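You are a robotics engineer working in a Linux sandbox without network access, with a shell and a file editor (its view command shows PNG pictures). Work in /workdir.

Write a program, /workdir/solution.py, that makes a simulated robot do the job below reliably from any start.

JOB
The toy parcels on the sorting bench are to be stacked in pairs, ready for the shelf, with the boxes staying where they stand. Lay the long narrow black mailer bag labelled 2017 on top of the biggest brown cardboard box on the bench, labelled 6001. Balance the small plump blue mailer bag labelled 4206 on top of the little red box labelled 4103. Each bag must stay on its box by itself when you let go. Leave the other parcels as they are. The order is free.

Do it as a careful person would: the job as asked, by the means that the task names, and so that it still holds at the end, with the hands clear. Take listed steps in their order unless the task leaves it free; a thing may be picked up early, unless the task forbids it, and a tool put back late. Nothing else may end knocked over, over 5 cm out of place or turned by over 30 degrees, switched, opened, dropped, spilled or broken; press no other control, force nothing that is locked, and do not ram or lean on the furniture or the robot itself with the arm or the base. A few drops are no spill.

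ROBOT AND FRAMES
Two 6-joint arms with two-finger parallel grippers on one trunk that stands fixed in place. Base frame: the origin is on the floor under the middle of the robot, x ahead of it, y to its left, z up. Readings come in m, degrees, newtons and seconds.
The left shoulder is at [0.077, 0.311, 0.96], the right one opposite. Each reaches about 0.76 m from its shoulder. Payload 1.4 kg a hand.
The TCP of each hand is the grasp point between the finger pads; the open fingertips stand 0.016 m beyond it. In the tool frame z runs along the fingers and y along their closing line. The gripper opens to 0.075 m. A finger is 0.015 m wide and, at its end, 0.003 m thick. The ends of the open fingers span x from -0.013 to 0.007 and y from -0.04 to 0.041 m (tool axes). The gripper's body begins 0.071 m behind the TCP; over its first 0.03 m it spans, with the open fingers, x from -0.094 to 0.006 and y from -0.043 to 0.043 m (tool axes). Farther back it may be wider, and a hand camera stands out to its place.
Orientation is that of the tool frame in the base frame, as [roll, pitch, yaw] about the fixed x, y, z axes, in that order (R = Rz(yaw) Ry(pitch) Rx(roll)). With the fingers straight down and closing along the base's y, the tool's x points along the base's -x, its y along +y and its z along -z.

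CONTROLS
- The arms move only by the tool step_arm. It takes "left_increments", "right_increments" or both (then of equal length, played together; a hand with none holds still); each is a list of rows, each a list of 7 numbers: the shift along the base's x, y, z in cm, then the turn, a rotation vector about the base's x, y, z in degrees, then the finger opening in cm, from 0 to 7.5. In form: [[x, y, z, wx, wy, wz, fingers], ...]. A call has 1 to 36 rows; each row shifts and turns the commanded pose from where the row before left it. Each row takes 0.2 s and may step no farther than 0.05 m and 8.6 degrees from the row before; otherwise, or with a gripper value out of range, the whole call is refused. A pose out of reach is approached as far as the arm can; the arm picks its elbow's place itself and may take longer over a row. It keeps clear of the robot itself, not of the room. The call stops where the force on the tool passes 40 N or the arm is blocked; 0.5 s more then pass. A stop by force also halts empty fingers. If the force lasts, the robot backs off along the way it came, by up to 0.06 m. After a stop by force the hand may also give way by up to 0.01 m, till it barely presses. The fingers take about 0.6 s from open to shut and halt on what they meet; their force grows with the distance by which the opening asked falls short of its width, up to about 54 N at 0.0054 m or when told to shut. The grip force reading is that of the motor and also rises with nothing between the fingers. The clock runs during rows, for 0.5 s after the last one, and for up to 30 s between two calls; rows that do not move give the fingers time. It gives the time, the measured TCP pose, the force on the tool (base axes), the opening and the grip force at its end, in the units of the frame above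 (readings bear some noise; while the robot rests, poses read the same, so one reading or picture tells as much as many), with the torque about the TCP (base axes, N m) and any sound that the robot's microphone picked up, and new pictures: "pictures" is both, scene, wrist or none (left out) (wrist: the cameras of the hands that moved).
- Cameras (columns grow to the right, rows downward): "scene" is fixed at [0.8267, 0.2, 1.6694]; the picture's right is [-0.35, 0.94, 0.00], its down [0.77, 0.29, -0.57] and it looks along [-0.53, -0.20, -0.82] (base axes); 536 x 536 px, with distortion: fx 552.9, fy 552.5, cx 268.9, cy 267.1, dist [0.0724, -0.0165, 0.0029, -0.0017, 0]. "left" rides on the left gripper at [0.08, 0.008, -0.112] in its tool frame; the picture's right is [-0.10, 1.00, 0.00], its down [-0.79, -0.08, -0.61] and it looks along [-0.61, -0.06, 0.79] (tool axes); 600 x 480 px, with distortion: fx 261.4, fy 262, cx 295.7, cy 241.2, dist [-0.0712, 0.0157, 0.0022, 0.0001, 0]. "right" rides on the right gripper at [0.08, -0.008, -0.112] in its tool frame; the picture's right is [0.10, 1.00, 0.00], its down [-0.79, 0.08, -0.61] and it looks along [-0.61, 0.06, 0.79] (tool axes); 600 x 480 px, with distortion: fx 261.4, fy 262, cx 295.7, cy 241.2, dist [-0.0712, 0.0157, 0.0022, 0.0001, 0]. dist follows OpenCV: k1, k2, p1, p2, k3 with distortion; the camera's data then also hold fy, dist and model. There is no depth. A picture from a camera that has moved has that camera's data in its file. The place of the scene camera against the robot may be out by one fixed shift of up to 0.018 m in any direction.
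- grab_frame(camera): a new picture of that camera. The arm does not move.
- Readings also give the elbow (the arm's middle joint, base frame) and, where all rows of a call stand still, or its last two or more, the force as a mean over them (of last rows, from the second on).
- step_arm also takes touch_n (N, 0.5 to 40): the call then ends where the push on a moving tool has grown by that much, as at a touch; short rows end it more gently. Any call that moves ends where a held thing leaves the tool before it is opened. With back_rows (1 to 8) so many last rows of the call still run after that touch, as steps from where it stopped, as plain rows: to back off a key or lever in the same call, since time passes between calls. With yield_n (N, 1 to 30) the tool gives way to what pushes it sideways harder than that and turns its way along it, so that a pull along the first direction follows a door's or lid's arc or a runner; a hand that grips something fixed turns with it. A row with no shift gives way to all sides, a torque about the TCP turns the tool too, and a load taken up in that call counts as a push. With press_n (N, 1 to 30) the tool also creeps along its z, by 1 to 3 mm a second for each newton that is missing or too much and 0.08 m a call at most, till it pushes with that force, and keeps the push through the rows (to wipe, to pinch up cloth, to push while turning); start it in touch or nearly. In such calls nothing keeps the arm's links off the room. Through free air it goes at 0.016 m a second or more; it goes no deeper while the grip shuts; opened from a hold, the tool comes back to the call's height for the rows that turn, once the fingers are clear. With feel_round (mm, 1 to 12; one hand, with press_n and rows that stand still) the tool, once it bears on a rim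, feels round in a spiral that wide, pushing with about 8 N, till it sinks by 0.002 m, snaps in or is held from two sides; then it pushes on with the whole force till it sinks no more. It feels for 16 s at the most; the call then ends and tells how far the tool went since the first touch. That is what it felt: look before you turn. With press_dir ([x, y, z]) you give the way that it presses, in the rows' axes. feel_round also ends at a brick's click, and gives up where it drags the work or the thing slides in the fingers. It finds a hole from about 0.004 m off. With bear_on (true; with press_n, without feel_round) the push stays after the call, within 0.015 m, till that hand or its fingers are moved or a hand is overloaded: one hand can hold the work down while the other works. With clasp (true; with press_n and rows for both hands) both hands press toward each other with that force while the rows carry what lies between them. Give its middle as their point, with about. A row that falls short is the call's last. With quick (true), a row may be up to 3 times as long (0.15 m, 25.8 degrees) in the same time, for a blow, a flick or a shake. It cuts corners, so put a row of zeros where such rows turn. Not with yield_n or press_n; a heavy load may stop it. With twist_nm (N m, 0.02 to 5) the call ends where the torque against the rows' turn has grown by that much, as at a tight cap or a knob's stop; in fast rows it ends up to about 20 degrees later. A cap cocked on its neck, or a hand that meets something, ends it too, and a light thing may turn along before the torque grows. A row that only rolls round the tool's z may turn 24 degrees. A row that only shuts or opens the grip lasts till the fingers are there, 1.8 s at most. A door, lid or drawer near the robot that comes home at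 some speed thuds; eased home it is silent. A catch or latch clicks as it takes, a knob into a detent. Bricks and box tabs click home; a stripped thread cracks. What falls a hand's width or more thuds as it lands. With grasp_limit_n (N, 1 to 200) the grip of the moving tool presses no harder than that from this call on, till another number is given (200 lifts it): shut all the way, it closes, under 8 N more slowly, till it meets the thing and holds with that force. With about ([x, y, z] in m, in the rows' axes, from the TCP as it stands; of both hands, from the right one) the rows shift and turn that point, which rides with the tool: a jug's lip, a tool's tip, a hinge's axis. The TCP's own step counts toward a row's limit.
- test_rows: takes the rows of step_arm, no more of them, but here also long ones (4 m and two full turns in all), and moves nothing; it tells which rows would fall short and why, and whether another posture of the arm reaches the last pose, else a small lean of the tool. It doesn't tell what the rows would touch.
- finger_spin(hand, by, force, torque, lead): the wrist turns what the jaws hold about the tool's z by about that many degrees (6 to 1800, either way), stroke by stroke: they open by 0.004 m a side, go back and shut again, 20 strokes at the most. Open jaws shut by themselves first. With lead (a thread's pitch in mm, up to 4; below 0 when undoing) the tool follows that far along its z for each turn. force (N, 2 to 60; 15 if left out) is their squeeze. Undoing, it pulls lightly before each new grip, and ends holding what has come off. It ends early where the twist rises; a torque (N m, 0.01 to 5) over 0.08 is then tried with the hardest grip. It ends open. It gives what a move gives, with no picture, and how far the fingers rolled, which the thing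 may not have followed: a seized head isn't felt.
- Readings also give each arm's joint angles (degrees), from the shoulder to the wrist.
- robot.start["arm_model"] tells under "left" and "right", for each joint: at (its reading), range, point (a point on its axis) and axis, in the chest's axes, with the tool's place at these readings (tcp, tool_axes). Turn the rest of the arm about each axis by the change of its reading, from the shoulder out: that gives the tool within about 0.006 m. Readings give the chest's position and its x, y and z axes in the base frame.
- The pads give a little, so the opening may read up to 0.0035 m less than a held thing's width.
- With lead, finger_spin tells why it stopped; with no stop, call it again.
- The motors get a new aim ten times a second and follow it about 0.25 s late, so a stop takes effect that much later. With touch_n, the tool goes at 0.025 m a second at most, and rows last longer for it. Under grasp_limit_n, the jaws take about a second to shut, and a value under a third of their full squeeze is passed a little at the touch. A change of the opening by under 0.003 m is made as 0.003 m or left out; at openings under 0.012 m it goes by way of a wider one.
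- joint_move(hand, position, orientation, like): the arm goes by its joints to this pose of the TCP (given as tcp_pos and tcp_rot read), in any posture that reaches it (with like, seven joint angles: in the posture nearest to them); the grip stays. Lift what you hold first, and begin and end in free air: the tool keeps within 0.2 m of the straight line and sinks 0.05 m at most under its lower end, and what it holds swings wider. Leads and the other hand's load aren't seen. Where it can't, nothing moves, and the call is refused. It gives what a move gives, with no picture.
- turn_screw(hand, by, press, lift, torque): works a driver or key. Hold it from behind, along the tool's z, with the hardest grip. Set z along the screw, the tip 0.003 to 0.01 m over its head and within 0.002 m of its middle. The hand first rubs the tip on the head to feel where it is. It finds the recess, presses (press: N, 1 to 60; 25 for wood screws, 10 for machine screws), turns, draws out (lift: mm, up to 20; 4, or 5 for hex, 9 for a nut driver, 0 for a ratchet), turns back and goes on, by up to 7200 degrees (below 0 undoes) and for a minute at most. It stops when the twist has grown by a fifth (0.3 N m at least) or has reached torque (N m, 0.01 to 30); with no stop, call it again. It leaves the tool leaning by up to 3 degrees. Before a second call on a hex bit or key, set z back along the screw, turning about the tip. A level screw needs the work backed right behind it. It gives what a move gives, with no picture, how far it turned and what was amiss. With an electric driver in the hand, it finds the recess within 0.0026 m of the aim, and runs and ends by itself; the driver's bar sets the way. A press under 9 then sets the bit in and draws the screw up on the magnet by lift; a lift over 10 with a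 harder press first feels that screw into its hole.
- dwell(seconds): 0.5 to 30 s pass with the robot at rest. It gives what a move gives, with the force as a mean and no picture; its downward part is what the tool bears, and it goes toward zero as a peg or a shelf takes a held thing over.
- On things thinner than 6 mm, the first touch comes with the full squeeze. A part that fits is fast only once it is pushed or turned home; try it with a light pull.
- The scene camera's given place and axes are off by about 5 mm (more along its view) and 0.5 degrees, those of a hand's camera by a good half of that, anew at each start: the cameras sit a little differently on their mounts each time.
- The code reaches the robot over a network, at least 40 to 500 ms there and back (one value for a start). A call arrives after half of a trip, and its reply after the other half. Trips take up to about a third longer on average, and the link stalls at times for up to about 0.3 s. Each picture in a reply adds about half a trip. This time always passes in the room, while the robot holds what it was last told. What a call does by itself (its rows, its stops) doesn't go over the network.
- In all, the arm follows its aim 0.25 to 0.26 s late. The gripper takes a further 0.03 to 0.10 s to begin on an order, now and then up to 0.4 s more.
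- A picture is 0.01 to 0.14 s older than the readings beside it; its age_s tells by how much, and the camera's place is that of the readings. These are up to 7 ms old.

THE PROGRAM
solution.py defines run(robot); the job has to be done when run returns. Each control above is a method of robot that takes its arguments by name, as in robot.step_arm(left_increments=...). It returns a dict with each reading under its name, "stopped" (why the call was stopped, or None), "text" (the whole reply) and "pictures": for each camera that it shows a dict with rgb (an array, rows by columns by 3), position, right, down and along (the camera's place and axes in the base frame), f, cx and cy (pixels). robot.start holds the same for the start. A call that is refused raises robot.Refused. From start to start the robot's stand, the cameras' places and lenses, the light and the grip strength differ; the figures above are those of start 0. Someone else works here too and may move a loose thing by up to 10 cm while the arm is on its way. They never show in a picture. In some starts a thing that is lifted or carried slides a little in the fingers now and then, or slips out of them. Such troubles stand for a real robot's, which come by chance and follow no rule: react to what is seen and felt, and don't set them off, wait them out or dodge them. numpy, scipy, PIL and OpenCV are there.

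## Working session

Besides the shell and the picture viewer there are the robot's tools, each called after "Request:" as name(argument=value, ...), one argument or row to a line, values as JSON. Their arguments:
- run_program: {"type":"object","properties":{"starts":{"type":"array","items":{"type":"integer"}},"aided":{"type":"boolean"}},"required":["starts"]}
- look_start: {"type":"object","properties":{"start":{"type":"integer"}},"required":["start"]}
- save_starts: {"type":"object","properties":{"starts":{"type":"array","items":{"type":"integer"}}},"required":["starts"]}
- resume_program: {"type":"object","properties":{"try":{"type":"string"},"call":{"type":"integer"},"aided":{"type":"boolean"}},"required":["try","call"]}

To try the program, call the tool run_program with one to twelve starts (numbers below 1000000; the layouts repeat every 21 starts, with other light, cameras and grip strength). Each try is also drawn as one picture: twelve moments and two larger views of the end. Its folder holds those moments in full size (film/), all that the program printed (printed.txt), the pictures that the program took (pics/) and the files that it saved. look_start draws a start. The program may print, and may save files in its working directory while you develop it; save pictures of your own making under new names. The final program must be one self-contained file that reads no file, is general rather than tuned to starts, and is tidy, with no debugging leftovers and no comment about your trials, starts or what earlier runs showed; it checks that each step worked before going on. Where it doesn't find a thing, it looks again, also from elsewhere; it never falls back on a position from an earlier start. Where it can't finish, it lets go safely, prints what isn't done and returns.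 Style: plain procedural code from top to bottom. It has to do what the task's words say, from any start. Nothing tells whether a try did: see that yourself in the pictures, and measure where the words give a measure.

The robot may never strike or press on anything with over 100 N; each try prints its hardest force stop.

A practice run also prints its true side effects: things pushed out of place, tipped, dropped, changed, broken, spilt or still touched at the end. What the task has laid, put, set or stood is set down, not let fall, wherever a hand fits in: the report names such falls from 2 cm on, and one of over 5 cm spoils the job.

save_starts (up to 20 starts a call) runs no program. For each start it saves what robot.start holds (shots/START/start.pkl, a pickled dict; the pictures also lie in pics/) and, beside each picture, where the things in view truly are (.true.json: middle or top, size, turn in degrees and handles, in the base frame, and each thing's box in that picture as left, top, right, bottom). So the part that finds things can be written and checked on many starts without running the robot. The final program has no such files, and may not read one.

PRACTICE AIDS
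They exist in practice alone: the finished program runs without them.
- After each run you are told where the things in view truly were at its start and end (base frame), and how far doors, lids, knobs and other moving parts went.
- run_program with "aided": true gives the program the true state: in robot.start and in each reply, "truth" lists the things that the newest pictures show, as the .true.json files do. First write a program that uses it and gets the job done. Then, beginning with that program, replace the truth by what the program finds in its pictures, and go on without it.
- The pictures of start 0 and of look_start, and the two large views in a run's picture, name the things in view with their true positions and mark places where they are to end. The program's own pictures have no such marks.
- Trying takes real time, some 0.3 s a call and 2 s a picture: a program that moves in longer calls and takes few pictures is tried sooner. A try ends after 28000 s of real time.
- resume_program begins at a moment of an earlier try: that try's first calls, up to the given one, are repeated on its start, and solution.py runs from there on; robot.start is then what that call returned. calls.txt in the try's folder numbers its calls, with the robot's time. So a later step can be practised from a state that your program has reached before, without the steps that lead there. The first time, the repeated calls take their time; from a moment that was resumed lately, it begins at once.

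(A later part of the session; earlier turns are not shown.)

Request:
run_program(
  starts=[0,1,2,3,4,5,6,7,8,9,10,11],
  aided=true,
)

```text
start 0: the program ran to its end; ended at 196 s after 106 calls; force stops 0; side effects: none; picture: runs/030_start0/film.png
truly, at the start (base frame, m): mailer bag middle [0.416, 0.276, 0.805], turned 0.0 degrees; parcel box middle [0.42, 0.08, 0.827], turned -90.0 degrees; mailer bag middle [0.41, -0.27, 0.821], turned -90.0 degrees; parcel box middle [0.4, -0.11, 0.801], turned -90.0 degrees
truly, at the end (base frame, m): mailer bag middle [0.414, 0.063, 0.9]; parcel box middle [0.42, 0.08, 0.827], turned -90.0 degrees; mailer bag middle [0.4, -0.098, 0.857]; parcel box middle [0.4, -0.107, 0.801], turned -89.0 degrees; parcel box middle [0.65, -0.425, 0.815], turned -84.0 degrees
The blue bag 4206 lies on the red box 4103, 0.6 cm from its middle.
The black bag 2017 lies on the brown box 6001, 2.3 cm from its middle.

start 1: the program ran to its end; ended at 193 s after 110 calls; force stops 0; side effects: none; picture: runs/030_start1/film.png
truly, at the start (base frame, m): mailer bag middle [0.516, 0.226, 0.805], turned 0.0 degrees; parcel box middle [0.52, 0.03, 0.827], turned -90.0 degrees; mailer bag middle [0.51, -0.32, 0.821], turned -90.0 degrees; parcel box middle [0.5, -0.16, 0.801], turned -90.0 degrees
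truly, at the end (base frame, m): mailer bag middle [0.523, 0.025, 0.891]; parcel box middle [0.52, 0.03, 0.827], turned -90.0 degrees; mailer bag middle [0.502, -0.148, 0.857]; parcel box middle [0.5, -0.16, 0.801], turned -90.0 degrees
The blue bag 4206 lies on the red box 4103, 1.3 cm from its middle.
The black bag 2017 lies on the brown box 6001, 0.5 cm from its middle.

start 2: the program ran to its end; ended at 247 s after 140 calls; force stops 0; side effects: none; picture: runs/030_start2/film.png
truly, at the start (base frame, m): mailer bag middle [0.466, 0.226, 0.805], turned 0.0 degrees; parcel box middle [0.47, 0.03, 0.827], turned -90.0 degrees; mailer bag middle [0.46, -0.32, 0.821], turned -90.0 degrees; parcel box middle [0.45, -0.16, 0.801], turned -90.0 degrees
truly, at the end (base frame, m): mailer bag middle [0.464, 0.029, 0.891]; parcel box middle [0.47, 0.03, 0.827], turned -90.0 degrees; mailer bag middle [0.45, -0.158, 0.857]; parcel box middle [0.45, -0.159, 0.801], turned -90.0 degrees
The blue bag 4206 lies on the red box 4103, 0.3 cm from its middle.
The black bag 2017 lies on the brown box 6001, 0.7 cm from its middle.

start 3: the program ran to its end; ended at 217 s after 119 calls; force stops 0; side effects: none; picture: runs/030_start3/film.png
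truly, at the start (base frame, m): mailer bag middle [0.416, 0.276, 0.805], turned 0.0 degrees; parcel box middle [0.42, 0.08, 0.827], turned -90.0 degrees; mailer bag middle [0.41, -0.27, 0.821], turned -90.0 degrees; parcel box middle [0.4, -0.11, 0.801], turned -90.0 degrees; mailer bag middle [0.682, -0.089, 0.807], turned -90.0 degrees
truly, at the end (base frame, m): mailer bag middle [0.418, 0.079, 0.891]; parcel box middle [0.42, 0.08, 0.827], turned -90.0 degrees; mailer bag middle [0.404, -0.103, 0.857]; parcel box middle [0.4, -0.11, 0.801], turned -90.0 degrees; parcel box middle [0.65, -0.425, 0.815], turned -84.0 degrees
The blue bag 4206 lies on the red box 4103, 1.0 cm from its middle.
The black bag 2017 lies on the brown box 6001, 0.3 cm from its middle.

start 4: the program ran to its end; ended at 286 s after 138 calls; force stops 0; side effects: none; picture: runs/030_start4/film.png
truly, at the start (base frame, m): mailer bag middle [0.516, 0.226, 0.805], turned 0.0 degrees; parcel box middle [0.52, 0.03, 0.827], turned -90.0 degrees; mailer bag middle [0.51, -0.32, 0.821], turned -90.0 degrees; parcel box middle [0.5, -0.16, 0.801], turned -90.0 degrees
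truly, at the end (base frame, m): mailer bag middle [0.514, 0.022, 0.891]; parcel box middle [0.52, 0.03, 0.827], turned -90.0 degrees; mailer bag middle [0.501, -0.163, 0.857]; parcel box middle [0.5, -0.16, 0.801], turned -90.0 degrees
The blue bag 4206 lies on the red box 4103, 0.8 cm from its middle.
The black bag 2017 lies on the brown box 6001, 0.7 cm from its middle.

start 5: the program ran to its end; ended at 179 s after 102 calls; force stops 0; side effects: none; picture: runs/030_start5/film.png
truly, at the start (base frame, m): mailer bag middle [0.466, 0.226, 0.805], turned 0.0 degrees; parcel box middle [0.47, 0.03, 0.827], turned -90.0 degrees; mailer bag middle [0.46, -0.32, 0.821], turned -90.0 degrees; parcel box middle [0.45, -0.16, 0.801], turned -90.0 degrees
truly, at the end (base frame, m): mailer bag middle [0.453, 0.023, 0.9]; parcel box middle [0.47, 0.03, 0.827], turned -90.0 degrees; mailer bag middle [0.458, -0.15, 0.858]; parcel box middle [0.45, -0.159, 0.801], turned -90.0 degrees
The blue bag 4206 lies on the red box 4103, 1.3 cm from its middle.
The black bag 2017 lies on the brown box 6001, 1.9 cm from its middle.

start 6: the program ran to its end; ended at 280 s after 131 calls; force stops 0; side effects: none; picture: runs/030_start6/film.png
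truly, at the start (base frame, m): mailer bag middle [0.416, 0.276, 0.805], turned 0.0 degrees; parcel box middle [0.42, 0.08, 0.827], turned -90.0 degrees; mailer bag middle [0.41, -0.27, 0.821], turned -90.0 degrees; parcel box middle [0.4, -0.11, 0.801], turned -90.0 degrees
truly, at the end (base frame, m): mailer bag middle [0.422, 0.074, 0.899]; parcel box middle [0.42, 0.08, 0.827], turned -90.0 degrees; mailer bag middle [0.398, -0.105, 0.858]; parcel box middle [0.4, -0.109, 0.801], turned -89.0 degrees; parcel box middle [0.65, -0.425, 0.815], turned -84.0 degrees
The blue bag 4206 lies on the red box 4103, 0.3 cm from its middle.
The black bag 2017 lies on the brown box 6001, 1.2 cm from its middle.

start 7: the program ran to its end; ended at 232 s after 119 calls; force stops 0; side effects: none; picture: runs/030_start7/film.png
truly, at the start (base frame, m): mailer bag middle [0.516, 0.226, 0.805], turned 0.0 degrees; parcel box middle [0.52, 0.03, 0.827], turned -90.0 degrees; mailer bag middle [0.51, -0.32, 0.821], turned -90.0 degrees; parcel box middle [0.5, -0.16, 0.801], turned -90.0 degrees
truly, at the end (base frame, m): mailer bag middle [0.518, 0.031, 0.891]; parcel box middle [0.52, 0.03, 0.827], turned -90.0 degrees; mailer bag middle [0.499, -0.16, 0.851]; parcel box middle [0.5, -0.16, 0.801], turned -90.0 degrees
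The blue bag 4206 lies on the red box 4103, 0.4 cm from its middle.
The black bag 2017 lies on the brown box 6001, 0.3 cm from its middle.

start 8: the program ran to its end; ended at 194 s after 110 calls; force stops 0; side effects: none; picture: runs/030_start8/film.png
truly, at the start (base frame, m): mailer bag middle [0.466, 0.226, 0.805], turned 0.0 degrees; parcel box middle [0.47, 0.03, 0.827], turned -90.0 degrees; mailer bag middle [0.46, -0.32, 0.821], turned -90.0 degrees; parcel box middle [0.45, -0.16, 0.801], turned -90.0 degrees
truly, at the end (base frame, m): mailer bag middle [0.469, 0.028, 0.891]; parcel box middle [0.47, 0.03, 0.827], turned -90.0 degrees; mailer bag middle [0.455, -0.159, 0.85]; parcel box middle [0.45, -0.16, 0.801], turned -90.0 degrees
The blue bag 4206 lies on the red box 4103, 0.4 cm from its middle.
The black bag 2017 lies on the brown box 6001, 0.4 cm from its middle.

start 9: the program ran to its end; ended at 250 s after 117 calls; force stops 0; side effects: none; picture: runs/030_start9/film.png
truly, at the start (base frame, m): mailer bag middle [0.416, 0.276, 0.805], turned 0.0 degrees; parcel box middle [0.42, 0.08, 0.827], turned -90.0 degrees; mailer bag middle [0.41, -0.27, 0.821], turned -90.0 degrees; parcel box middle [0.4, -0.11, 0.801], turned -90.0 degrees
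truly, at the end (base frame, m): mailer bag middle [0.416, 0.072, 0.891]; parcel box middle [0.42, 0.08, 0.827], turned -90.0 degrees; mailer bag middle [0.404, -0.111, 0.856]; parcel box middle [0.4, -0.107, 0.801], turned -89.0 degrees; parcel box middle [0.65, -0.425, 0.815], turned -84.0 degrees
The blue bag 4206 lies on the red box 4103, 0.4 cm from its middle.
The black bag 2017 lies on the brown box 6001, 0.7 cm from its middle.

start 10: the program ran to its end; ended at 234 s after 123 calls; force stops 0; side effects: none; picture: runs/030_start10/film.png
truly, at the start (base frame, m): mailer bag middle [0.516, 0.226, 0.805], turned 0.0 degrees; parcel box middle [0.52, 0.03, 0.827], turned -90.0 degrees; mailer bag middle [0.51, -0.32, 0.821], turned -90.0 degrees; parcel box middle [0.5, -0.16, 0.801], turned -90.0 degrees
truly, at the end (base frame, m): mailer bag middle [0.506, 0.029, 0.891]; parcel box middle [0.52, 0.03, 0.827], turned -90.0 degrees; mailer bag middle [0.501, -0.152, 0.856]; parcel box middle [0.5, -0.157, 0.801], turned -89.0 degrees
The blue bag 4206 lies on the red box 4103, 0.4 cm from its middle.
The black bag 2017 lies on the brown box 6001, 0.9 cm from its middle.

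start 11: the program ran to its end; ended at 259 s after 110 calls; force stops 0; side effects: none; picture: runs/030_start11/film.png
truly, at the start (base frame, m): mailer bag middle [0.466, 0.226, 0.805], turned 0.0 degrees; parcel box middle [0.47, 0.03, 0.827], turned -90.0 degrees; mailer bag middle [0.46, -0.32, 0.821], turned -90.0 degrees; parcel box middle [0.45, -0.16, 0.801], turned -90.0 degrees
truly, at the end (base frame, m): mailer bag middle [0.466, 0.044, 0.899]; parcel box middle [0.47, 0.03, 0.827], turned -90.0 degrees; mailer bag middle [0.451, -0.154, 0.858]; parcel box middle [0.45, -0.158, 0.801], turned -89.0 degrees
The blue bag 4206 lies on the red box 4103, 0.6 cm from its middle.
The black bag 2017 lies on the brown box 6001, 2.0 cm from its middle.
```

```bash
cd /workdir/dev; python3 scan.py 030 | cut -c1-420; grep -il "let fall\|fell" ../runs/030_*/*.txt
```

```text
030/0 w 6 h-0.14 DROPPED BLUE 0.67 LOST DROPPED BLACK 0.61 LOST
030/1 w 6 h-0.26 2:blue[-61,9,1] DROPPED BLUE 0.47 LOST DROPPED BLACK 0.72 LOST
030/2 w 7 h-0.33 DROPPED BLUE 0.59 LOST DROPPED BLACK 0.39 LOST AGAINST 1.21 [465. 142.] [0. 1.] AGAINST 1.12 [450. 140.] [-0.  1.] 28:black[7,87,2]
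030/3 w 6 h-0.04 DROPPED BLUE 0.47 LOST 14:black[-4,68,-1] DROPPED BLACK 0.72 LOST 21:black-MISS AGAINST 0.45 [365. 200.] [0. 1.] 22:black-MISS AGAINST 0.68 [405. 192.] [-0.  1.] 23:black[-22,-85,-141]
030/4 w 7 h-0.28 DROPPED BLUE 0.59 LOST DROPPED BLACK 0.44 LOST AGAINST 0.94 [560. 155.] [0. 1.] AGAINST 1.02 [565. 150.] [0. 1.] 28:black[17,76,-1]
030/5 w 6 h-0.17 DROPPED BLUE 0.48 LOST DROPPED BLACK 0.56 LOST
030/6 w 7 h-0.19 2:blue[46,-31,2] DROPPED BLUE 0.63 LOST DROPPED BLACK 0.6 LOST
030/7 w 6 h-0.21 DROPPED BLUE 0.84 LOST DROPPED BLACK 0.43 LOST AGAINST 0.72 [530. 140.] [-0.  1.] AGAINST 0.88 [535. 138.] [-0.  1.] 21:black[-1,109,-5]
030/8 w 6 h-0.21 DROPPED BLUE 0.77 LOST DROPPED BLACK 0.74 LOST
030/9 w 6 h-0.31 DROPPED BLUE 0.43 LOST HANG0.80/0.75 16:black[-5,26,-6] DROPPED BLACK 0.85 LOST
030/10 w 8 h-0.20 DROPPED BLUE 0.58 LOST 16:black[18,14,-12] LOST 19:black[29,-22,-5] DROPPED BLACK 0.56 LOST
030/11 w 6 h-0.31 2:blue[13,-78,0] DROPPED BLUE 0.64 LOST DROPPED BLACK 0.59 LOST
```

```bash
cd /workdir/dev; cat p1_see.py p2_act.py > /tmp/final.py; wc /tmp/final.py; python3 - <<'E'
import ast,re
s=open('/tmp/final.py').read(); t=ast.parse(s)
defs=[n.name for n in t.body if isinstance(n,ast.FunctionDef)]+[x.id for n in t.body if isinstance(n,ast.Assign) for x in n.targets]
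for d in defs:
    if len(re.findall(r'\b'+d+r'\b',s))<2: print('unused',d)
import builtins,symtable
def walk(st):
    for y in st.get_symbols():
        if y.is_global() and y.is_referenced() and y.get_name() not in defs+dir(builtins)+['np','cv2','re','itertools','Rotation','least_squares']: print('undefined',y.get_name())
        if st.get_type()=='function' and y.is_local() and not y.is_referenced() and y.get_name()!='_' and not any(y.get_name() in [z.get_name() for z in c.get_symbols()] for c in st.get_children()): print('unused local',st.get_name(),y.get_name())
    for c in st.get_children(): walk(c)
walk(symtable.symtable(s,'f','exec'))
E
sed -n 1,55p /tmp/final.py
```

```text
  821  5128 40161 /tmp/final.py
unused run
undefined name
undefined layers
unused local robot_mask shape
unused local robot_mask tcp
unused local robot_mask axes
unused local robot_mask ball
unused local robot_mask seen_from
unused local on_grid pixels
unused local on_grid usable
unused local genexpr .0
unused local match_views state
unused local match_views name
unused local match_views foot
unused local match_views near
unused local genexpr .0
unused local fit priors
unused local genexpr .0
unused local look margin
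unused local intrusion bag
unused local intrusion points
unused local genexpr .0
unused local genexpr .0
unused local genexpr .0
"""Stack two mailer bags on their boxes: the blue one on the red box, the black one on the big brown box."""
import itertools
import re

import cv2
import numpy as np
from scipy.optimize import least_squares
from scipy.spatial.transform import Rotation

UP = np.array([0.0, 0.0, 1.0])
HANDS = ("left", "right")
BENCH_Z = .78
BOX_OF = {"blue": "red", "black": "brown"}
TITLE = {"blue": "blue bag 4206", "black": "black bag 2017", "red": "red box 4103", "brown": "brown box 6001"}

# Each parcel is the convex hull of level rectangles: (height, length, width) in m.
SHAPE = {
    "blue": ((0, .06, .045), (.017, .118, .084), (.068, .08, .04), (.077, .035, .023)),
    "black": ((0, .19, .07), (.009, .223, .105), (.033, .16, .08)),
    "black on edge": ((0, .2, .06), (.05, .223, .05), (.09, .2, .02)),
    "red": ((0, .088, .078), (.042, .088, .078)),
    "brown": ((0, .179, .148), (.095, .179, .148)),
}
HEIGHT = {name: layers[-1][0] for name, layers in SHAPE.items()}
FOOTPRINT = {name: np.max(layers, 0)[1:] for name, layers in SHAPE.items()}
OUTLINE_ERROR = {"blue": .003, "black": .006, "red": .0015, "brown": .0015}
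LEAST_MATCH = {"blue": .2, "black": .35, "red": .2, "brown": .2}

# The part of the bench that is searched.
CELL = .005
GRID = np.stack(np.meshgrid(np.arange(.2, .75, CELL), np.arange(-.6, .6, CELL), indexing="ij"), -1)
YAWS = np.radians(np.arange(0, 180, 15))

# Handling. Finger openings are in cm, all else in m.
OPEN = 7.5
NARROWEST = 1.25
FIRM = 4.0
PARK = {"left": np.array([.26, .44, 1.01]), "right": np.array([.26, -.36, 1.01])}
TRAVEL_Z = .95
HAND_FOR = {"blue": "right", "black": "left"}
SIDE_COST = {"blue": 1.5, "black": 3}
GRIP_HEIGHT = {"blue": .034, "black": .006}
GRIP_WIDTHS = {"blue": (2.5,), "black": (1.8, 2.2)}
RELEASE = {"blue": (OPEN, OPEN, OPEN), "black": (4, 4.5, 5.5)}
HOVER = .075
SAG = {"blue": .003, "black": .024}
CARRY = {"blue": .035, "black": .07}
CLEARANCE = .033
RISE = .06
PLAY = {"blue": .009, "black": .016}
CENTRED = {"blue": .018, "black": .035}
STEADY = {"blue": .03, "black": .055}


# ---------------------------------------------------------------- geometry
```

```bash
cd /workdir/dev; python3 - <<'E'
s=open('p1_see.py').read()
a=s.index('# Handling. Finger'); b=s.index('\n\n# ---------------------------------------------------------------- geometry')
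s=s[:a]+'''# Handling. Finger openings are in cm, lengths in m.
OPEN = 7.5
NARROWEST = 1.25
FIRM = 4.0                                          # grip force (N) that holds a bag
PARK = {"left": np.array([.26, .44, 1.01]), "right": np.array([.26, -.36, 1.01])}
TRAVEL_Z = .95
HAND_FOR = {"blue": "right", "black": "left"}
SIDE_COST = {"blue": 1.5, "black": 3}               # cost of a degree of sideways lean against one ahead
GRIP_HEIGHT = {"blue": .034, "black": .006}         # TCP above a bag's foot
GRIP_WIDTHS = {"blue": (2.5,), "black": (1.8, 2.2)}  # pinches in turn: the first of two shapes a waist to grip
RELEASE = {"blue": (OPEN, OPEN, OPEN), "black": (4, 4.5, 5.5)}
HOVER = .075                                        # height above the grip for the last look
RISE = .06                                          # height to which the fingers are drawn off a bag
SAG = {"blue": .003, "black": .024}                 # how far a lifted bag droops
CARRY = {"blue": .035, "black": .07}                # lift above the box's top
CLEARANCE = .033                                    # gap under a bag that hangs over its box
PLAY = {"blue": .009, "black": .016}                # how well a held bag's place can be seen
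CENTRED = {"blue": .018, "black": .035}             # offset from the box's middle that needs no second go
STEADY = {"blue": .03, "black": .055}               # offset at which a bag still stays by itself
'''.replace('                                          # grip','                                           # grip')+s[b:]
import re
out=[]
for l in s.split('\n'):
    m=re.match(r'^([A-Z_]+ = .*?)\s{2,}# (.*)$',l)
    out.append(f'{m[1]:<52}  # {m[2]}' if m else l)
open('p1_see.py','w').write('\n'.join(out))
E
cat p1_see.py p2_act.py > /tmp/final.py; awk 'length>120' /tmp/final.py; sed -n 26,58p /tmp/final.py; sed -n '/^def match_maps/,/^def outside_by/p' /tmp/final.py; sed -n '/^def look(/,/^def hand_rot/p' /tmp/final.py; sed -n '/^def pull_clear/,$p' /tmp/final.py
```

```text
OUTLINE_ERROR = {"blue": .003, "black": .006, "red": .0015, "brown": .0015}
LEAST_MATCH = {"blue": .2, "black": .35, "red": .2, "brown": .2}

# The part of the bench that is searched.
CELL = .005
GRID = np.stack(np.meshgrid(np.arange(.2, .75, CELL), np.arange(-.6, .6, CELL), indexing="ij"), -1)
YAWS = np.radians(np.arange(0, 180, 15))

# Handling. Finger openings are in cm, lengths in m.
OPEN = 7.5
NARROWEST = 1.25
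FIRM = 4.0                                            # grip force (N) that holds a bag
PARK = {"left": np.array([.26, .44, 1.01]), "right": np.array([.26, -.36, 1.01])}
TRAVEL_Z = .95
HAND_FOR = {"blue": "right", "black": "left"}
SIDE_COST = {"blue": 1.5, "black": 3}                 # cost of a degree of sideways lean against one ahead
GRIP_HEIGHT = {"blue": .034, "black": .006}           # TCP above a bag's foot
GRIP_WIDTHS = {"blue": (2.5,), "black": (1.8, 2.2)}   # pinches in turn: the first of two shapes a waist to grip
RELEASE = {"blue": (OPEN, OPEN, OPEN), "black": (4, 4.5, 5.5)}
HOVER = .075                                          # height above the grip for the last look
RISE = .06                                            # height to which the fingers are drawn off a bag
SAG = {"blue": .003, "black": .024}                   # how far a lifted bag droops
CARRY = {"blue": .035, "black": .07}                  # lift above the box's top
CLEARANCE = .033                                      # gap under a bag that hangs over its box
PLAY = {"blue": .009, "black": .016}                  # how well a held bag's place can be seen
CENTRED = {"blue": .018, "black": .035}               # offset from the box's middle that needs no second go
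STEADY = {"blue": .03, "black": .055}                 # offset at which a bag still stays by itself


# ---------------------------------------------------------------- geometry

def turn(vector):
    return cv2.Rodrigues(np.asarray(vector, float))[0]
def match_maps(state, view, name, foot, near):
    """How well a parcel standing at height foot fits the picture, for each yaw and each cell of the grid."""
    level, masks, things = foot + HEIGHT[name] / 2, view["masks"], state["things"]
    own, bare, floor = on_grid(view, (masks[name], masks["bench"], masks["floor"]), level)
    if name == "black":
        own *= GRID[..., 0] > state["edge"]
    if foot > BENCH_Z and BOX_OF[name] in things:
        # Over a box, its own colour shows that it is bare, whereas white may be the label of either parcel.
        bare *= beyond(BOX_OF[name], things[BOX_OF[name]], GRID) > 0
        bare += on_grid(view, [masks[BOX_OF[name]] & ~masks[name]], level)[0]
    for box in BOX_OF.values():
        if name in BOX_OF and box in things and level < BENCH_Z + HEIGHT[box]:
            above = np.maximum(corners(box, things[box]), [-9, -9, level])
            own *= 1 - hull_mask(own.shape, (cast(view, above, level) - GRID[0, 0])[:, ::-1] / CELL)
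    against = 1.5 * own + (floor if name == "black" and foot == BENCH_Z else 0)
    maps = []
    for yaw in YAWS:
        shadow = cast(view, corners(name, np.r_[near[:2], foot, yaw]), level) - near[:2]
        inside = hull_mask((81, 81), shadow[:, ::-1] / CELL + 40)
        ring = grow(inside, 6) - grow(inside, 2)
        maps.append(sum(cv2.filter2D(image, -1, part / max(part.sum(), 1), borderType=cv2.BORDER_CONSTANT)
                        for image, part in ((own - .6 * bare, inside), (-against, ring))))
    return np.array(maps)


def match_views(state, views, name, foot, near):
    """The match in all views together, forgiving the cameras' errors."""
    maps = [match_maps(state, corrected(view, state["fix"][view["name"]]), name, foot, near) for view in views]
    return sum(.8 * np.array([grow(layer, 3) for layer in found]) + .2 * found for found in maps)


def match_resting(state, views, name, near):
    """The match for a parcel that rests on the bench or, if it is a bag, on its box; and the height of its foot."""
    match, foot = match_views(state, views, name, BENCH_Z, near), np.full(GRID.shape[:2], BENCH_Z)
    box = BOX_OF.get(name)
    if box in state["things"]:
        place, top = state["things"][box], BENCH_Z + HEIGHT[box]
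        on_top = beyond(box, place, GRID) < .005
        match, foot = np.where(on_top, match_views(state, views, name, top, place), match), np.where(on_top, top, foot)
    return match, foot


def search(state, views, name):
    """Rough pose of a parcel (None if it is not seen), and whether that is a new place."""
    known = state["things"].get(name)
    match, foot = match_resting(state, views, name, GRID.mean((0, 1)) if known is None else known)
    match[:, GRID[..., 0] < state["edge"]] = -1
    if name in state["last seen"]:
        match[:, distance_from(state["last seen"][name]) > .22] = -1
    k, i, j = np.unravel_index(match.argmax(), match.shape)
    if known is not None:
        cell = np.unravel_index(distance_from(known).argmin(), foot.shape)
        if match[round(known[3] / YAWS[1]) % len(YAWS)][cell] > max(match.max(), .1) - .2:
            return known, False
    return (np.r_[GRID[i, j], foot[i, j], YAWS[k]] if match.max() > LEAST_MATCH[name] else None), True


def outside_by(hull, pixels):
def look(state, held=None, touching=False):
    """Update the parcels' poses from the newest pictures. While a bag is held, only its box is searched for.
    The cameras' errors are kept for later unless the hand is bent by a load or a touch."""
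    views, things, priors, fresh = newest_views(state), state["things"], {}, []
    for name in ("brown", "red", "blue", "black"):
        pose, new = search(state, views, name) if held is None or name == BOX_OF[held] else (things.get(name), False)
        things.pop(name, None)
        if pose is None:
            continue
        things[name] = state["last seen"][name] = pose
        slack = .025 if new else .01
        priors[name] = pose.copy(), [slack, slack, .007, 12 * slack]
        if name != held:
            box = BOX_OF.get(name)
            priors[name][0][2] = BENCH_Z + (HEIGHT[box] if box and pose[2] > BENCH_Z + HEIGHT[box] / 2 else 0)
        if new:
            fresh.append(name)
    guesses = [(things, priors)]
    if "red" in fresh:
        # The red box is so nearly square that the search cannot tell its length from its width.
        across = things["red"] + [0, 0, 0, np.pi / 2]
        guesses.append(({**things, "red": across}, {**priors, "red": (across, priors["red"][1])}))
    cameras = [(np.zeros(6), [.0005] * 3 + [.06] * 3) if view["name"] in HANDS else state["scene prior"]
               for view in views]
    fixes = [mean for mean, _ in cameras]
    for margin in (.035, .02) if things else ():
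        fits = [(*fit(views, fixes, cameras, *guess, margin), guess[1]) for guess in guesses]
        _, state["things"], fixes, priors = min(fits, key=lambda result: result[0])
        guesses = [(state["things"], priors)]
    if not (held or touching):
        state["fix"].update(zip(state["reading"]["pictures"], fixes))
        state["scene prior"] = state["fix"]["scene"], [.006] * 3 + [.007] * 3


def against_box(state):
    """Where the black bag may lean on a long side of its box, unless it is seen to lie elsewhere:
    how well it matches there, its place on the bench and the direction away from that side."""
    box, bag = state["things"].get("brown"), state["things"].get("black")
    if box is None or (bag is not None and not 0 < beyond("brown", box, bag) < .06):
        return None
    axes = turn(UP * box[3])
    along, across = np.moveaxis((GRID - box[:2]) @ axes[:2, :2], 2, 0)
    gap = np.abs(across) - FOOTPRINT["brown"][1] / 2
    match = match_views(state, newest_views(state), "black on edge", BENCH_Z, box).max(0)
    match[(gap < .01) | (gap > .06) | (np.abs(along) > FOOTPRINT["brown"][0] / 2)] = -9
    cell = np.unravel_index(match.argmax(), match.shape)
    outward = axes[:, 1] * np.sign(across[cell])
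    return match[cell], np.r_[GRID[cell], BENCH_Z] + outward * max(.034 - gap[cell], 0), outward


# ---------------------------------------------------------------- planning

def hand_rot(heading, lean=0, side=0):
def pull_clear(robot, state):
    """If the black bag leans on its box or lies too close for a grip across it, pinch it lengthwise and draw it off."""
    hand, found = HAND_FOR["black"], against_box(state)
    if found:
        look_from_above(robot, state, hand, found[1] + UP * .05, 0)
        found = against_box(state)
    if not found or found[0] < .45:
        return
    _, spot, outward = found
    state["things"].setdefault("black", np.r_[spot, state["things"]["brown"][3]])
    low, clear = spot + outward * .008 + UP * .02, spot + outward * .09 + UP * .03
    for side in sorted(range(-35, 40, 5), key=abs):
        rot = hand_rot(np.arctan2(outward[1], outward[0]), 0, side)
        if reachable(state, hand, spot + UP * .13, rot) and intrusion(state, "black", clear, rot) == 0:
            break
    else:
        return
    travel(robot, state, hand, spot + UP * .15, steered(state, hand, rot))
    glide(robot, state, hand, spot + UP * .09, pace=.012)
    glide(robot, state, hand, low, pace=.006)
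    for opening in (4, 2.2):
        move(robot, state, hand, grip=opening, wait=1)
    move(robot, state, hand, clear, pace=.006)
    let_go(robot, state, "black", hand)
    del state["things"]["black"]
    look_from_above(robot, state, hand, clear, 0)


def stack(robot, state, bag):
    """One go at setting a bag on its box, ending with a look at what came of it. Tells whether it found a grip."""
    if bag == "black":
        pull_clear(robot, state)
    for stage, width in enumerate(GRIP_WIDTHS[bag], 1):
        way = approach(robot, state, bag, close=stage > 1)
        if way is None:
            return stage > 1
        hand, outcome = way["hand"], "put back"
        state["set down"].discard(bag)
        pinched = pinch(robot, state, bag, way, width)
        if pinched and stage == len(GRIP_WIDTHS[bag]) and tighten(robot, state, hand):
            outcome = deliver(robot, state, bag, way)
        left_at, rot = tool_pose(state, hand)
        if outcome != "lost":
            let_go(robot, state, bag, hand)
        if not pinched:
            break
    if outcome == "placed":
        state["set down"].add(bag)
        state["things"][bag][2] = box_top(state, bag)[2]
    else:
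        state["things"].pop(bag, None)
        left_at[2] = BENCH_Z + .06
    look_from_above(robot, state, hand, left_at - UP * .02, heading_of(rot))
    return True


def run(robot):
    state = {"reading": robot.start, "arms": robot.start["arm_model"], "grip": dict.fromkeys(HANDS, OPEN),
             "fix": dict.fromkeys(("scene", *HANDS), np.zeros(6)), "scene prior": (np.zeros(6), [.012] * 3 + [.01] * 3),
             "things": {}, "last seen": {}, "set down": set()}
    state["aim"] = {hand: tool_pose(state, hand) for hand in HANDS}
    state["edge"] = near_edge(make_view(state, "scene"))
    look(state)
    for _ in range(3):
        for bag in BOX_OF:
            for limits in (CENTRED, CENTRED, CENTRED, STEADY):
                if stacked(state, bag, limits) or not stack(robot, state, bag):
                    break
        for hand in HANDS:
            park(robot, state, hand)
        state["reading"] = robot.step_arm(**{hand + "_increments": [[0] * 6 + [OPEN]] * 5 for hand in HANDS},
                                          pictures="both")
        look(state)
        if all(stacked(state, bag, STEADY) for bag in BOX_OF):
            break
    for bag, box in BOX_OF.items():
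        if stacked(state, bag, STEADY):
            print(f"The {TITLE[bag]} lies on the {TITLE[box]}, {off_centre(state, bag) * 100:.1f} cm from its middle.")
        else:
            print(f"Not done: the {TITLE[bag]} does not lie on the {TITLE[box]}.")
```

```bash
cd /workdir/dev; cat p1_see.py p2_act.py > ../solution.py; cp ../solution.py sol_final1.py; grep -n "open(\|pickle\|truth\|NOTE\|LOG\|print(" ../solution.py; python3 -c "import sys;sys.dont_write_bytecode=True;sys.path.insert(0,'/workdir');import solution"
```

```text
819:            print(f"The {TITLE[bag]} lies on the {TITLE[box]}, {off_centre(state, bag) * 100:.1f} cm from its middle.")
821:            print(f"Not done: the {TITLE[bag]} does not lie on the {TITLE[box]}.")
```

Request:
run_program(
  starts=[1000,1001,1002,1003,1004,1005,1006,1007,1008,1009,1010,1011],
)

```text
start 1000: the program ran to its end; ended at 105 s after 58 calls; force stops 0; side effects: none; picture: runs/031_start1000/film.png
truly, at the start (base frame, m): mailer bag middle [0.466, 0.226, 0.805], turned 0.0 degrees; parcel box middle [0.47, 0.03, 0.827], turned -90.0 degrees; mailer bag middle [0.46, -0.32, 0.821], turned -90.0 degrees; parcel box middle [0.45, -0.16, 0.801], turned -90.0 degrees
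truly, at the end (base frame, m): mailer bag middle [0.466, 0.029, 0.891]; parcel box middle [0.47, 0.03, 0.827], turned -90.0 degrees; mailer bag middle [0.446, -0.158, 0.856]; parcel box middle [0.45, -0.16, 0.801], turned -90.0 degrees
The blue bag 4206 lies on the red box 4103, 0.7 cm from its middle.
The black bag 2017 lies on the brown box 6001, 0.3 cm from its middle.

start 1001: the program ran to its end; ended at 163 s after 89 calls; force stops 0; side effects: none; picture: runs/031_start1001/film.png
truly, at the start (base frame, m): mailer bag middle [0.516, 0.226, 0.805], turned 0.0 degrees; parcel box middle [0.52, 0.03, 0.827], turned -90.0 degrees; mailer bag middle [0.51, -0.32, 0.821], turned -90.0 degrees; parcel box middle [0.5, -0.16, 0.801], turned -90.0 degrees
truly, at the end (base frame, m): mailer bag middle [0.521, 0.042, 0.891]; parcel box middle [0.52, 0.03, 0.827], turned -90.0 degrees; mailer bag middle [0.503, -0.157, 0.856]; parcel box middle [0.5, -0.16, 0.801], turned -90.0 degrees
The blue bag 4206 lies on the red box 4103, 0.4 cm from its middle.
The black bag 2017 lies on the brown box 6001, 1.7 cm from its middle.

start 1002: the program ran to its end; ended at 137 s after 75 calls; force stops 0; side effects: none; picture: runs/031_start1002/film.png
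truly, at the start (base frame, m): mailer bag middle [0.466, 0.226, 0.805], turned 0.0 degrees; parcel box middle [0.47, 0.03, 0.827], turned -90.0 degrees; mailer bag middle [0.46, -0.32, 0.821], turned -90.0 degrees; parcel box middle [0.45, -0.16, 0.801], turned -90.0 degrees
truly, at the end (base frame, m): mailer bag middle [0.464, 0.028, 0.891]; parcel box middle [0.47, 0.03, 0.827], turned -90.0 degrees; mailer bag middle [0.45, -0.162, 0.857]; parcel box middle [0.45, -0.16, 0.801], turned -90.0 degrees
The blue bag 4206 lies on the red box 4103, 0.1 cm from its middle.
The black bag 2017 lies on the brown box 6001, 0.8 cm from its middle.

start 1003: the program ran to its end; ended at 119 s after 63 calls; force stops 0; side effects: none; picture: runs/031_start1003/film.png
truly, at the start (base frame, m): mailer bag middle [0.466, 0.226, 0.805], turned 0.0 degrees; parcel box middle [0.47, 0.03, 0.827], turned -90.0 degrees; mailer bag middle [0.46, -0.32, 0.821], turned -90.0 degrees; parcel box middle [0.45, -0.16, 0.801], turned -90.0 degrees
truly, at the end (base frame, m): mailer bag middle [0.466, 0.027, 0.891]; parcel box middle [0.47, 0.03, 0.827], turned -90.0 degrees; mailer bag middle [0.454, -0.161, 0.856]; parcel box middle [0.45, -0.16, 0.801], turned -90.0 degrees
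The blue bag 4206 lies on the red box 4103, 0.3 cm from its middle.
The black bag 2017 lies on the brown box 6001, 0.4 cm from its middle.

start 1004: the program ran to its end; ended at 119 s after 63 calls; force stops 0; side effects: none; picture: runs/031_start1004/film.png
truly, at the start (base frame, m): mailer bag middle [0.466, 0.226, 0.805], turned 0.0 degrees; parcel box middle [0.47, 0.03, 0.827], turned -90.0 degrees; mailer bag middle [0.46, -0.32, 0.821], turned -90.0 degrees; parcel box middle [0.45, -0.16, 0.801], turned -90.0 degrees
truly, at the end (base frame, m): mailer bag middle [0.471, 0.026, 0.891]; parcel box middle [0.47, 0.03, 0.827], turned -90.0 degrees; mailer bag middle [0.463, -0.172, 0.856]; parcel box middle [0.45, -0.16, 0.801], turned -90.0 degrees
The blue bag 4206 lies on the red box 4103, 1.4 cm from its middle.
The black bag 2017 lies on the brown box 6001, 0.3 cm from its middle.

start 1005: the program ran to its end; ended at 111 s after 58 calls; force stops 0; side effects: none; picture: runs/031_start1005/film.png
truly, at the start (base frame, m): mailer bag middle [0.466, 0.226, 0.805], turned 0.0 degrees; parcel box middle [0.47, 0.03, 0.827], turned -90.0 degrees; mailer bag middle [0.46, -0.32, 0.821], turned -90.0 degrees; parcel box middle [0.45, -0.16, 0.801], turned -90.0 degrees
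truly, at the end (base frame, m): mailer bag middle [0.465, 0.02, 0.891]; parcel box middle [0.47, 0.03, 0.827], turned -90.0 degrees; mailer bag middle [0.45, -0.159, 0.857]; parcel box middle [0.45, -0.16, 0.801], turned -90.0 degrees
The blue bag 4206 lies on the red box 4103, 0.2 cm from its middle.
The black bag 2017 lies on the brown box 6001, 0.8 cm from its middle.

start 1006: the program ran to its end; ended at 143 s after 61 calls; force stops 0; side effects: none; picture: runs/031_start1006/film.png
truly, at the start (base frame, m): mailer bag middle [0.466, 0.226, 0.805], turned 0.0 degrees; parcel box middle [0.47, 0.03, 0.827], turned -90.0 degrees; mailer bag middle [0.46, -0.32, 0.821], turned -90.0 degrees; parcel box middle [0.45, -0.16, 0.801], turned -90.0 degrees
truly, at the end (base frame, m): mailer bag middle [0.47, 0.025, 0.891]; parcel box middle [0.47, 0.03, 0.827], turned -90.0 degrees; mailer bag middle [0.449, -0.17, 0.856]; parcel box middle [0.45, -0.16, 0.801], turned -90.0 degrees
The blue bag 4206 lies on the red box 4103, 0.6 cm from its middle.
The black bag 2017 lies on the brown box 6001, 0.1 cm from its middle.

start 1007: the program ran to its end; ended at 107 s after 62 calls; force stops 0; side effects: none; picture: runs/031_start1007/film.png
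truly, at the start (base frame, m): mailer bag middle [0.466, 0.226, 0.805], turned 0.0 degrees; parcel box middle [0.47, 0.03, 0.827], turned -90.0 degrees; mailer bag middle [0.46, -0.32, 0.821], turned -90.0 degrees; parcel box middle [0.45, -0.16, 0.801], turned -90.0 degrees
truly, at the end (base frame, m): mailer bag middle [0.465, 0.033, 0.891]; parcel box middle [0.47, 0.03, 0.827], turned -90.0 degrees; mailer bag middle [0.456, -0.159, 0.856]; parcel box middle [0.45, -0.16, 0.801], turned -90.0 degrees
The blue bag 4206 lies on the red box 4103, 0.6 cm from its middle.
The black bag 2017 lies on the brown box 6001, 0.9 cm from its middle.

start 1008: the program ran to its end; ended at 131 s after 61 calls; force stops 0; side effects: none; picture: runs/031_start1008/film.png
truly, at the start (base frame, m): mailer bag middle [0.416, 0.276, 0.805], turned 0.0 degrees; parcel box middle [0.42, 0.08, 0.827], turned -90.0 degrees; mailer bag middle [0.41, -0.27, 0.821], turned -90.0 degrees; parcel box middle [0.4, -0.11, 0.801], turned -90.0 degrees; mailer bag middle [0.682, -0.089, 0.807], turned -90.0 degrees
truly, at the end (base frame, m): mailer bag middle [0.414, 0.072, 0.891]; parcel box middle [0.42, 0.08, 0.827], turned -90.0 degrees; mailer bag middle [0.407, -0.107, 0.856]; parcel box middle [0.4, -0.11, 0.801], turned -90.0 degrees; parcel box middle [0.65, -0.425, 0.815], turned -84.0 degrees
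The blue bag 4206 lies on the red box 4103, 0.5 cm from its middle.
The black bag 2017 lies on the brown box 6001, 0.9 cm from its middle.

start 1009: the program ran to its end; ended at 128 s after 57 calls; force stops 0; side effects: none; picture: runs/031_start1009/film.png
truly, at the start (base frame, m): mailer bag middle [0.516, 0.226, 0.805], turned 0.0 degrees; parcel box middle [0.52, 0.03, 0.827], turned -90.0 degrees; mailer bag middle [0.51, -0.32, 0.821], turned -90.0 degrees; parcel box middle [0.5, -0.16, 0.801], turned -90.0 degrees
truly, at the end (base frame, m): mailer bag middle [0.521, 0.039, 0.891]; parcel box middle [0.52, 0.03, 0.827], turned -90.0 degrees; mailer bag middle [0.499, -0.155, 0.856]; parcel box middle [0.5, -0.16, 0.801], turned -90.0 degrees
The blue bag 4206 lies on the red box 4103, 0.4 cm from its middle.
The black bag 2017 lies on the brown box 6001, 0.6 cm from its middle.

start 1010: the program ran to its end; ended at 124 s after 63 calls; force stops 0; side effects: none; picture: runs/031_start1010/film.png
truly, at the start (base frame, m): mailer bag middle [0.466, 0.226, 0.805], turned 0.0 degrees; parcel box middle [0.47, 0.03, 0.827], turned -90.0 degrees; mailer bag middle [0.46, -0.32, 0.821], turned -90.0 degrees; parcel box middle [0.45, -0.16, 0.801], turned -90.0 degrees
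truly, at the end (base frame, m): mailer bag middle [0.465, 0.028, 0.891]; parcel box middle [0.47, 0.03, 0.827], turned -90.0 degrees; mailer bag middle [0.455, -0.155, 0.857]; parcel box middle [0.45, -0.16, 0.801], turned -90.0 degrees
The blue bag 4206 lies on the red box 4103, 0.7 cm from its middle.
The black bag 2017 lies on the brown box 6001, 0.4 cm from its middle.

start 1011: the program ran to its end; ended at 150 s after 69 calls; force stops 0; side effects: none; picture: runs/031_start1011/film.png
truly, at the start (base frame, m): mailer bag middle [0.416, 0.276, 0.805], turned 0.0 degrees; parcel box middle [0.42, 0.08, 0.827], turned -90.0 degrees; mailer bag middle [0.41, -0.27, 0.821], turned -90.0 degrees; parcel box middle [0.4, -0.11, 0.801], turned -90.0 degrees; mailer bag middle [0.682, -0.089, 0.807], turned -90.0 degrees
truly, at the end (base frame, m): mailer bag middle [0.41, 0.07, 0.891]; parcel box middle [0.42, 0.08, 0.827], turned -90.0 degrees; mailer bag middle [0.405, -0.111, 0.856]; parcel box middle [0.4, -0.11, 0.801], turned -90.0 degrees; parcel box middle [0.65, -0.425, 0.815], turned -84.0 degrees
The blue bag 4206 lies on the red box 4103, 0.2 cm from its middle.
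The black bag 2017 lies on the brown box 6001, 1.4 cm from its middle.
```

```bash
cd /workdir/runs; ls 031_start1001 031_start1001/film; ls 031_start1001/pics | head -5; cat 031_start1001/printed.txt; head -3 031_start1001/calls.txt; python3 - <<'E'
import cv2,numpy as np,glob
T=[]
for d in sorted(glob.glob('/workdir/runs/031_start*')):
    im=cv2.imread(d+'/film.png')[600:1000,120:520]
    im=cv2.resize(im[90:340,130:380],(320,320)); cv2.putText(im,d[-4:],(4,18),0,.6,(0,255,255),2); T.append(im)
cv2.imwrite('/workdir/pics/a.png',np.vstack([np.hstack(T[i:i+4]) for i in range(0,12,4)]))
E
```

```text
031_start1001:
calls.txt
film
film.png
pics
printed.txt
solution.py

031_start1001/film:
00_0s.png
01_18s.png
02_34s.png
03_47s.png
04_62s.png
05_75s.png
06_93s.png
07_102s.png
08_120s.png
09_135s.png
10_150s.png
11_163s.png
000_left.json
000_left.png
000_right.json
000_right.png
000_scene.json
The blue bag 4206 lies on the red box 4103, 0.4 cm from its middle.
The black bag 2017 lies on the brown box 6001, 1.7 cm from its middle.
1 5.1 s step_arm
2 7.9 s step_arm
3 10.0 s step_arm
```

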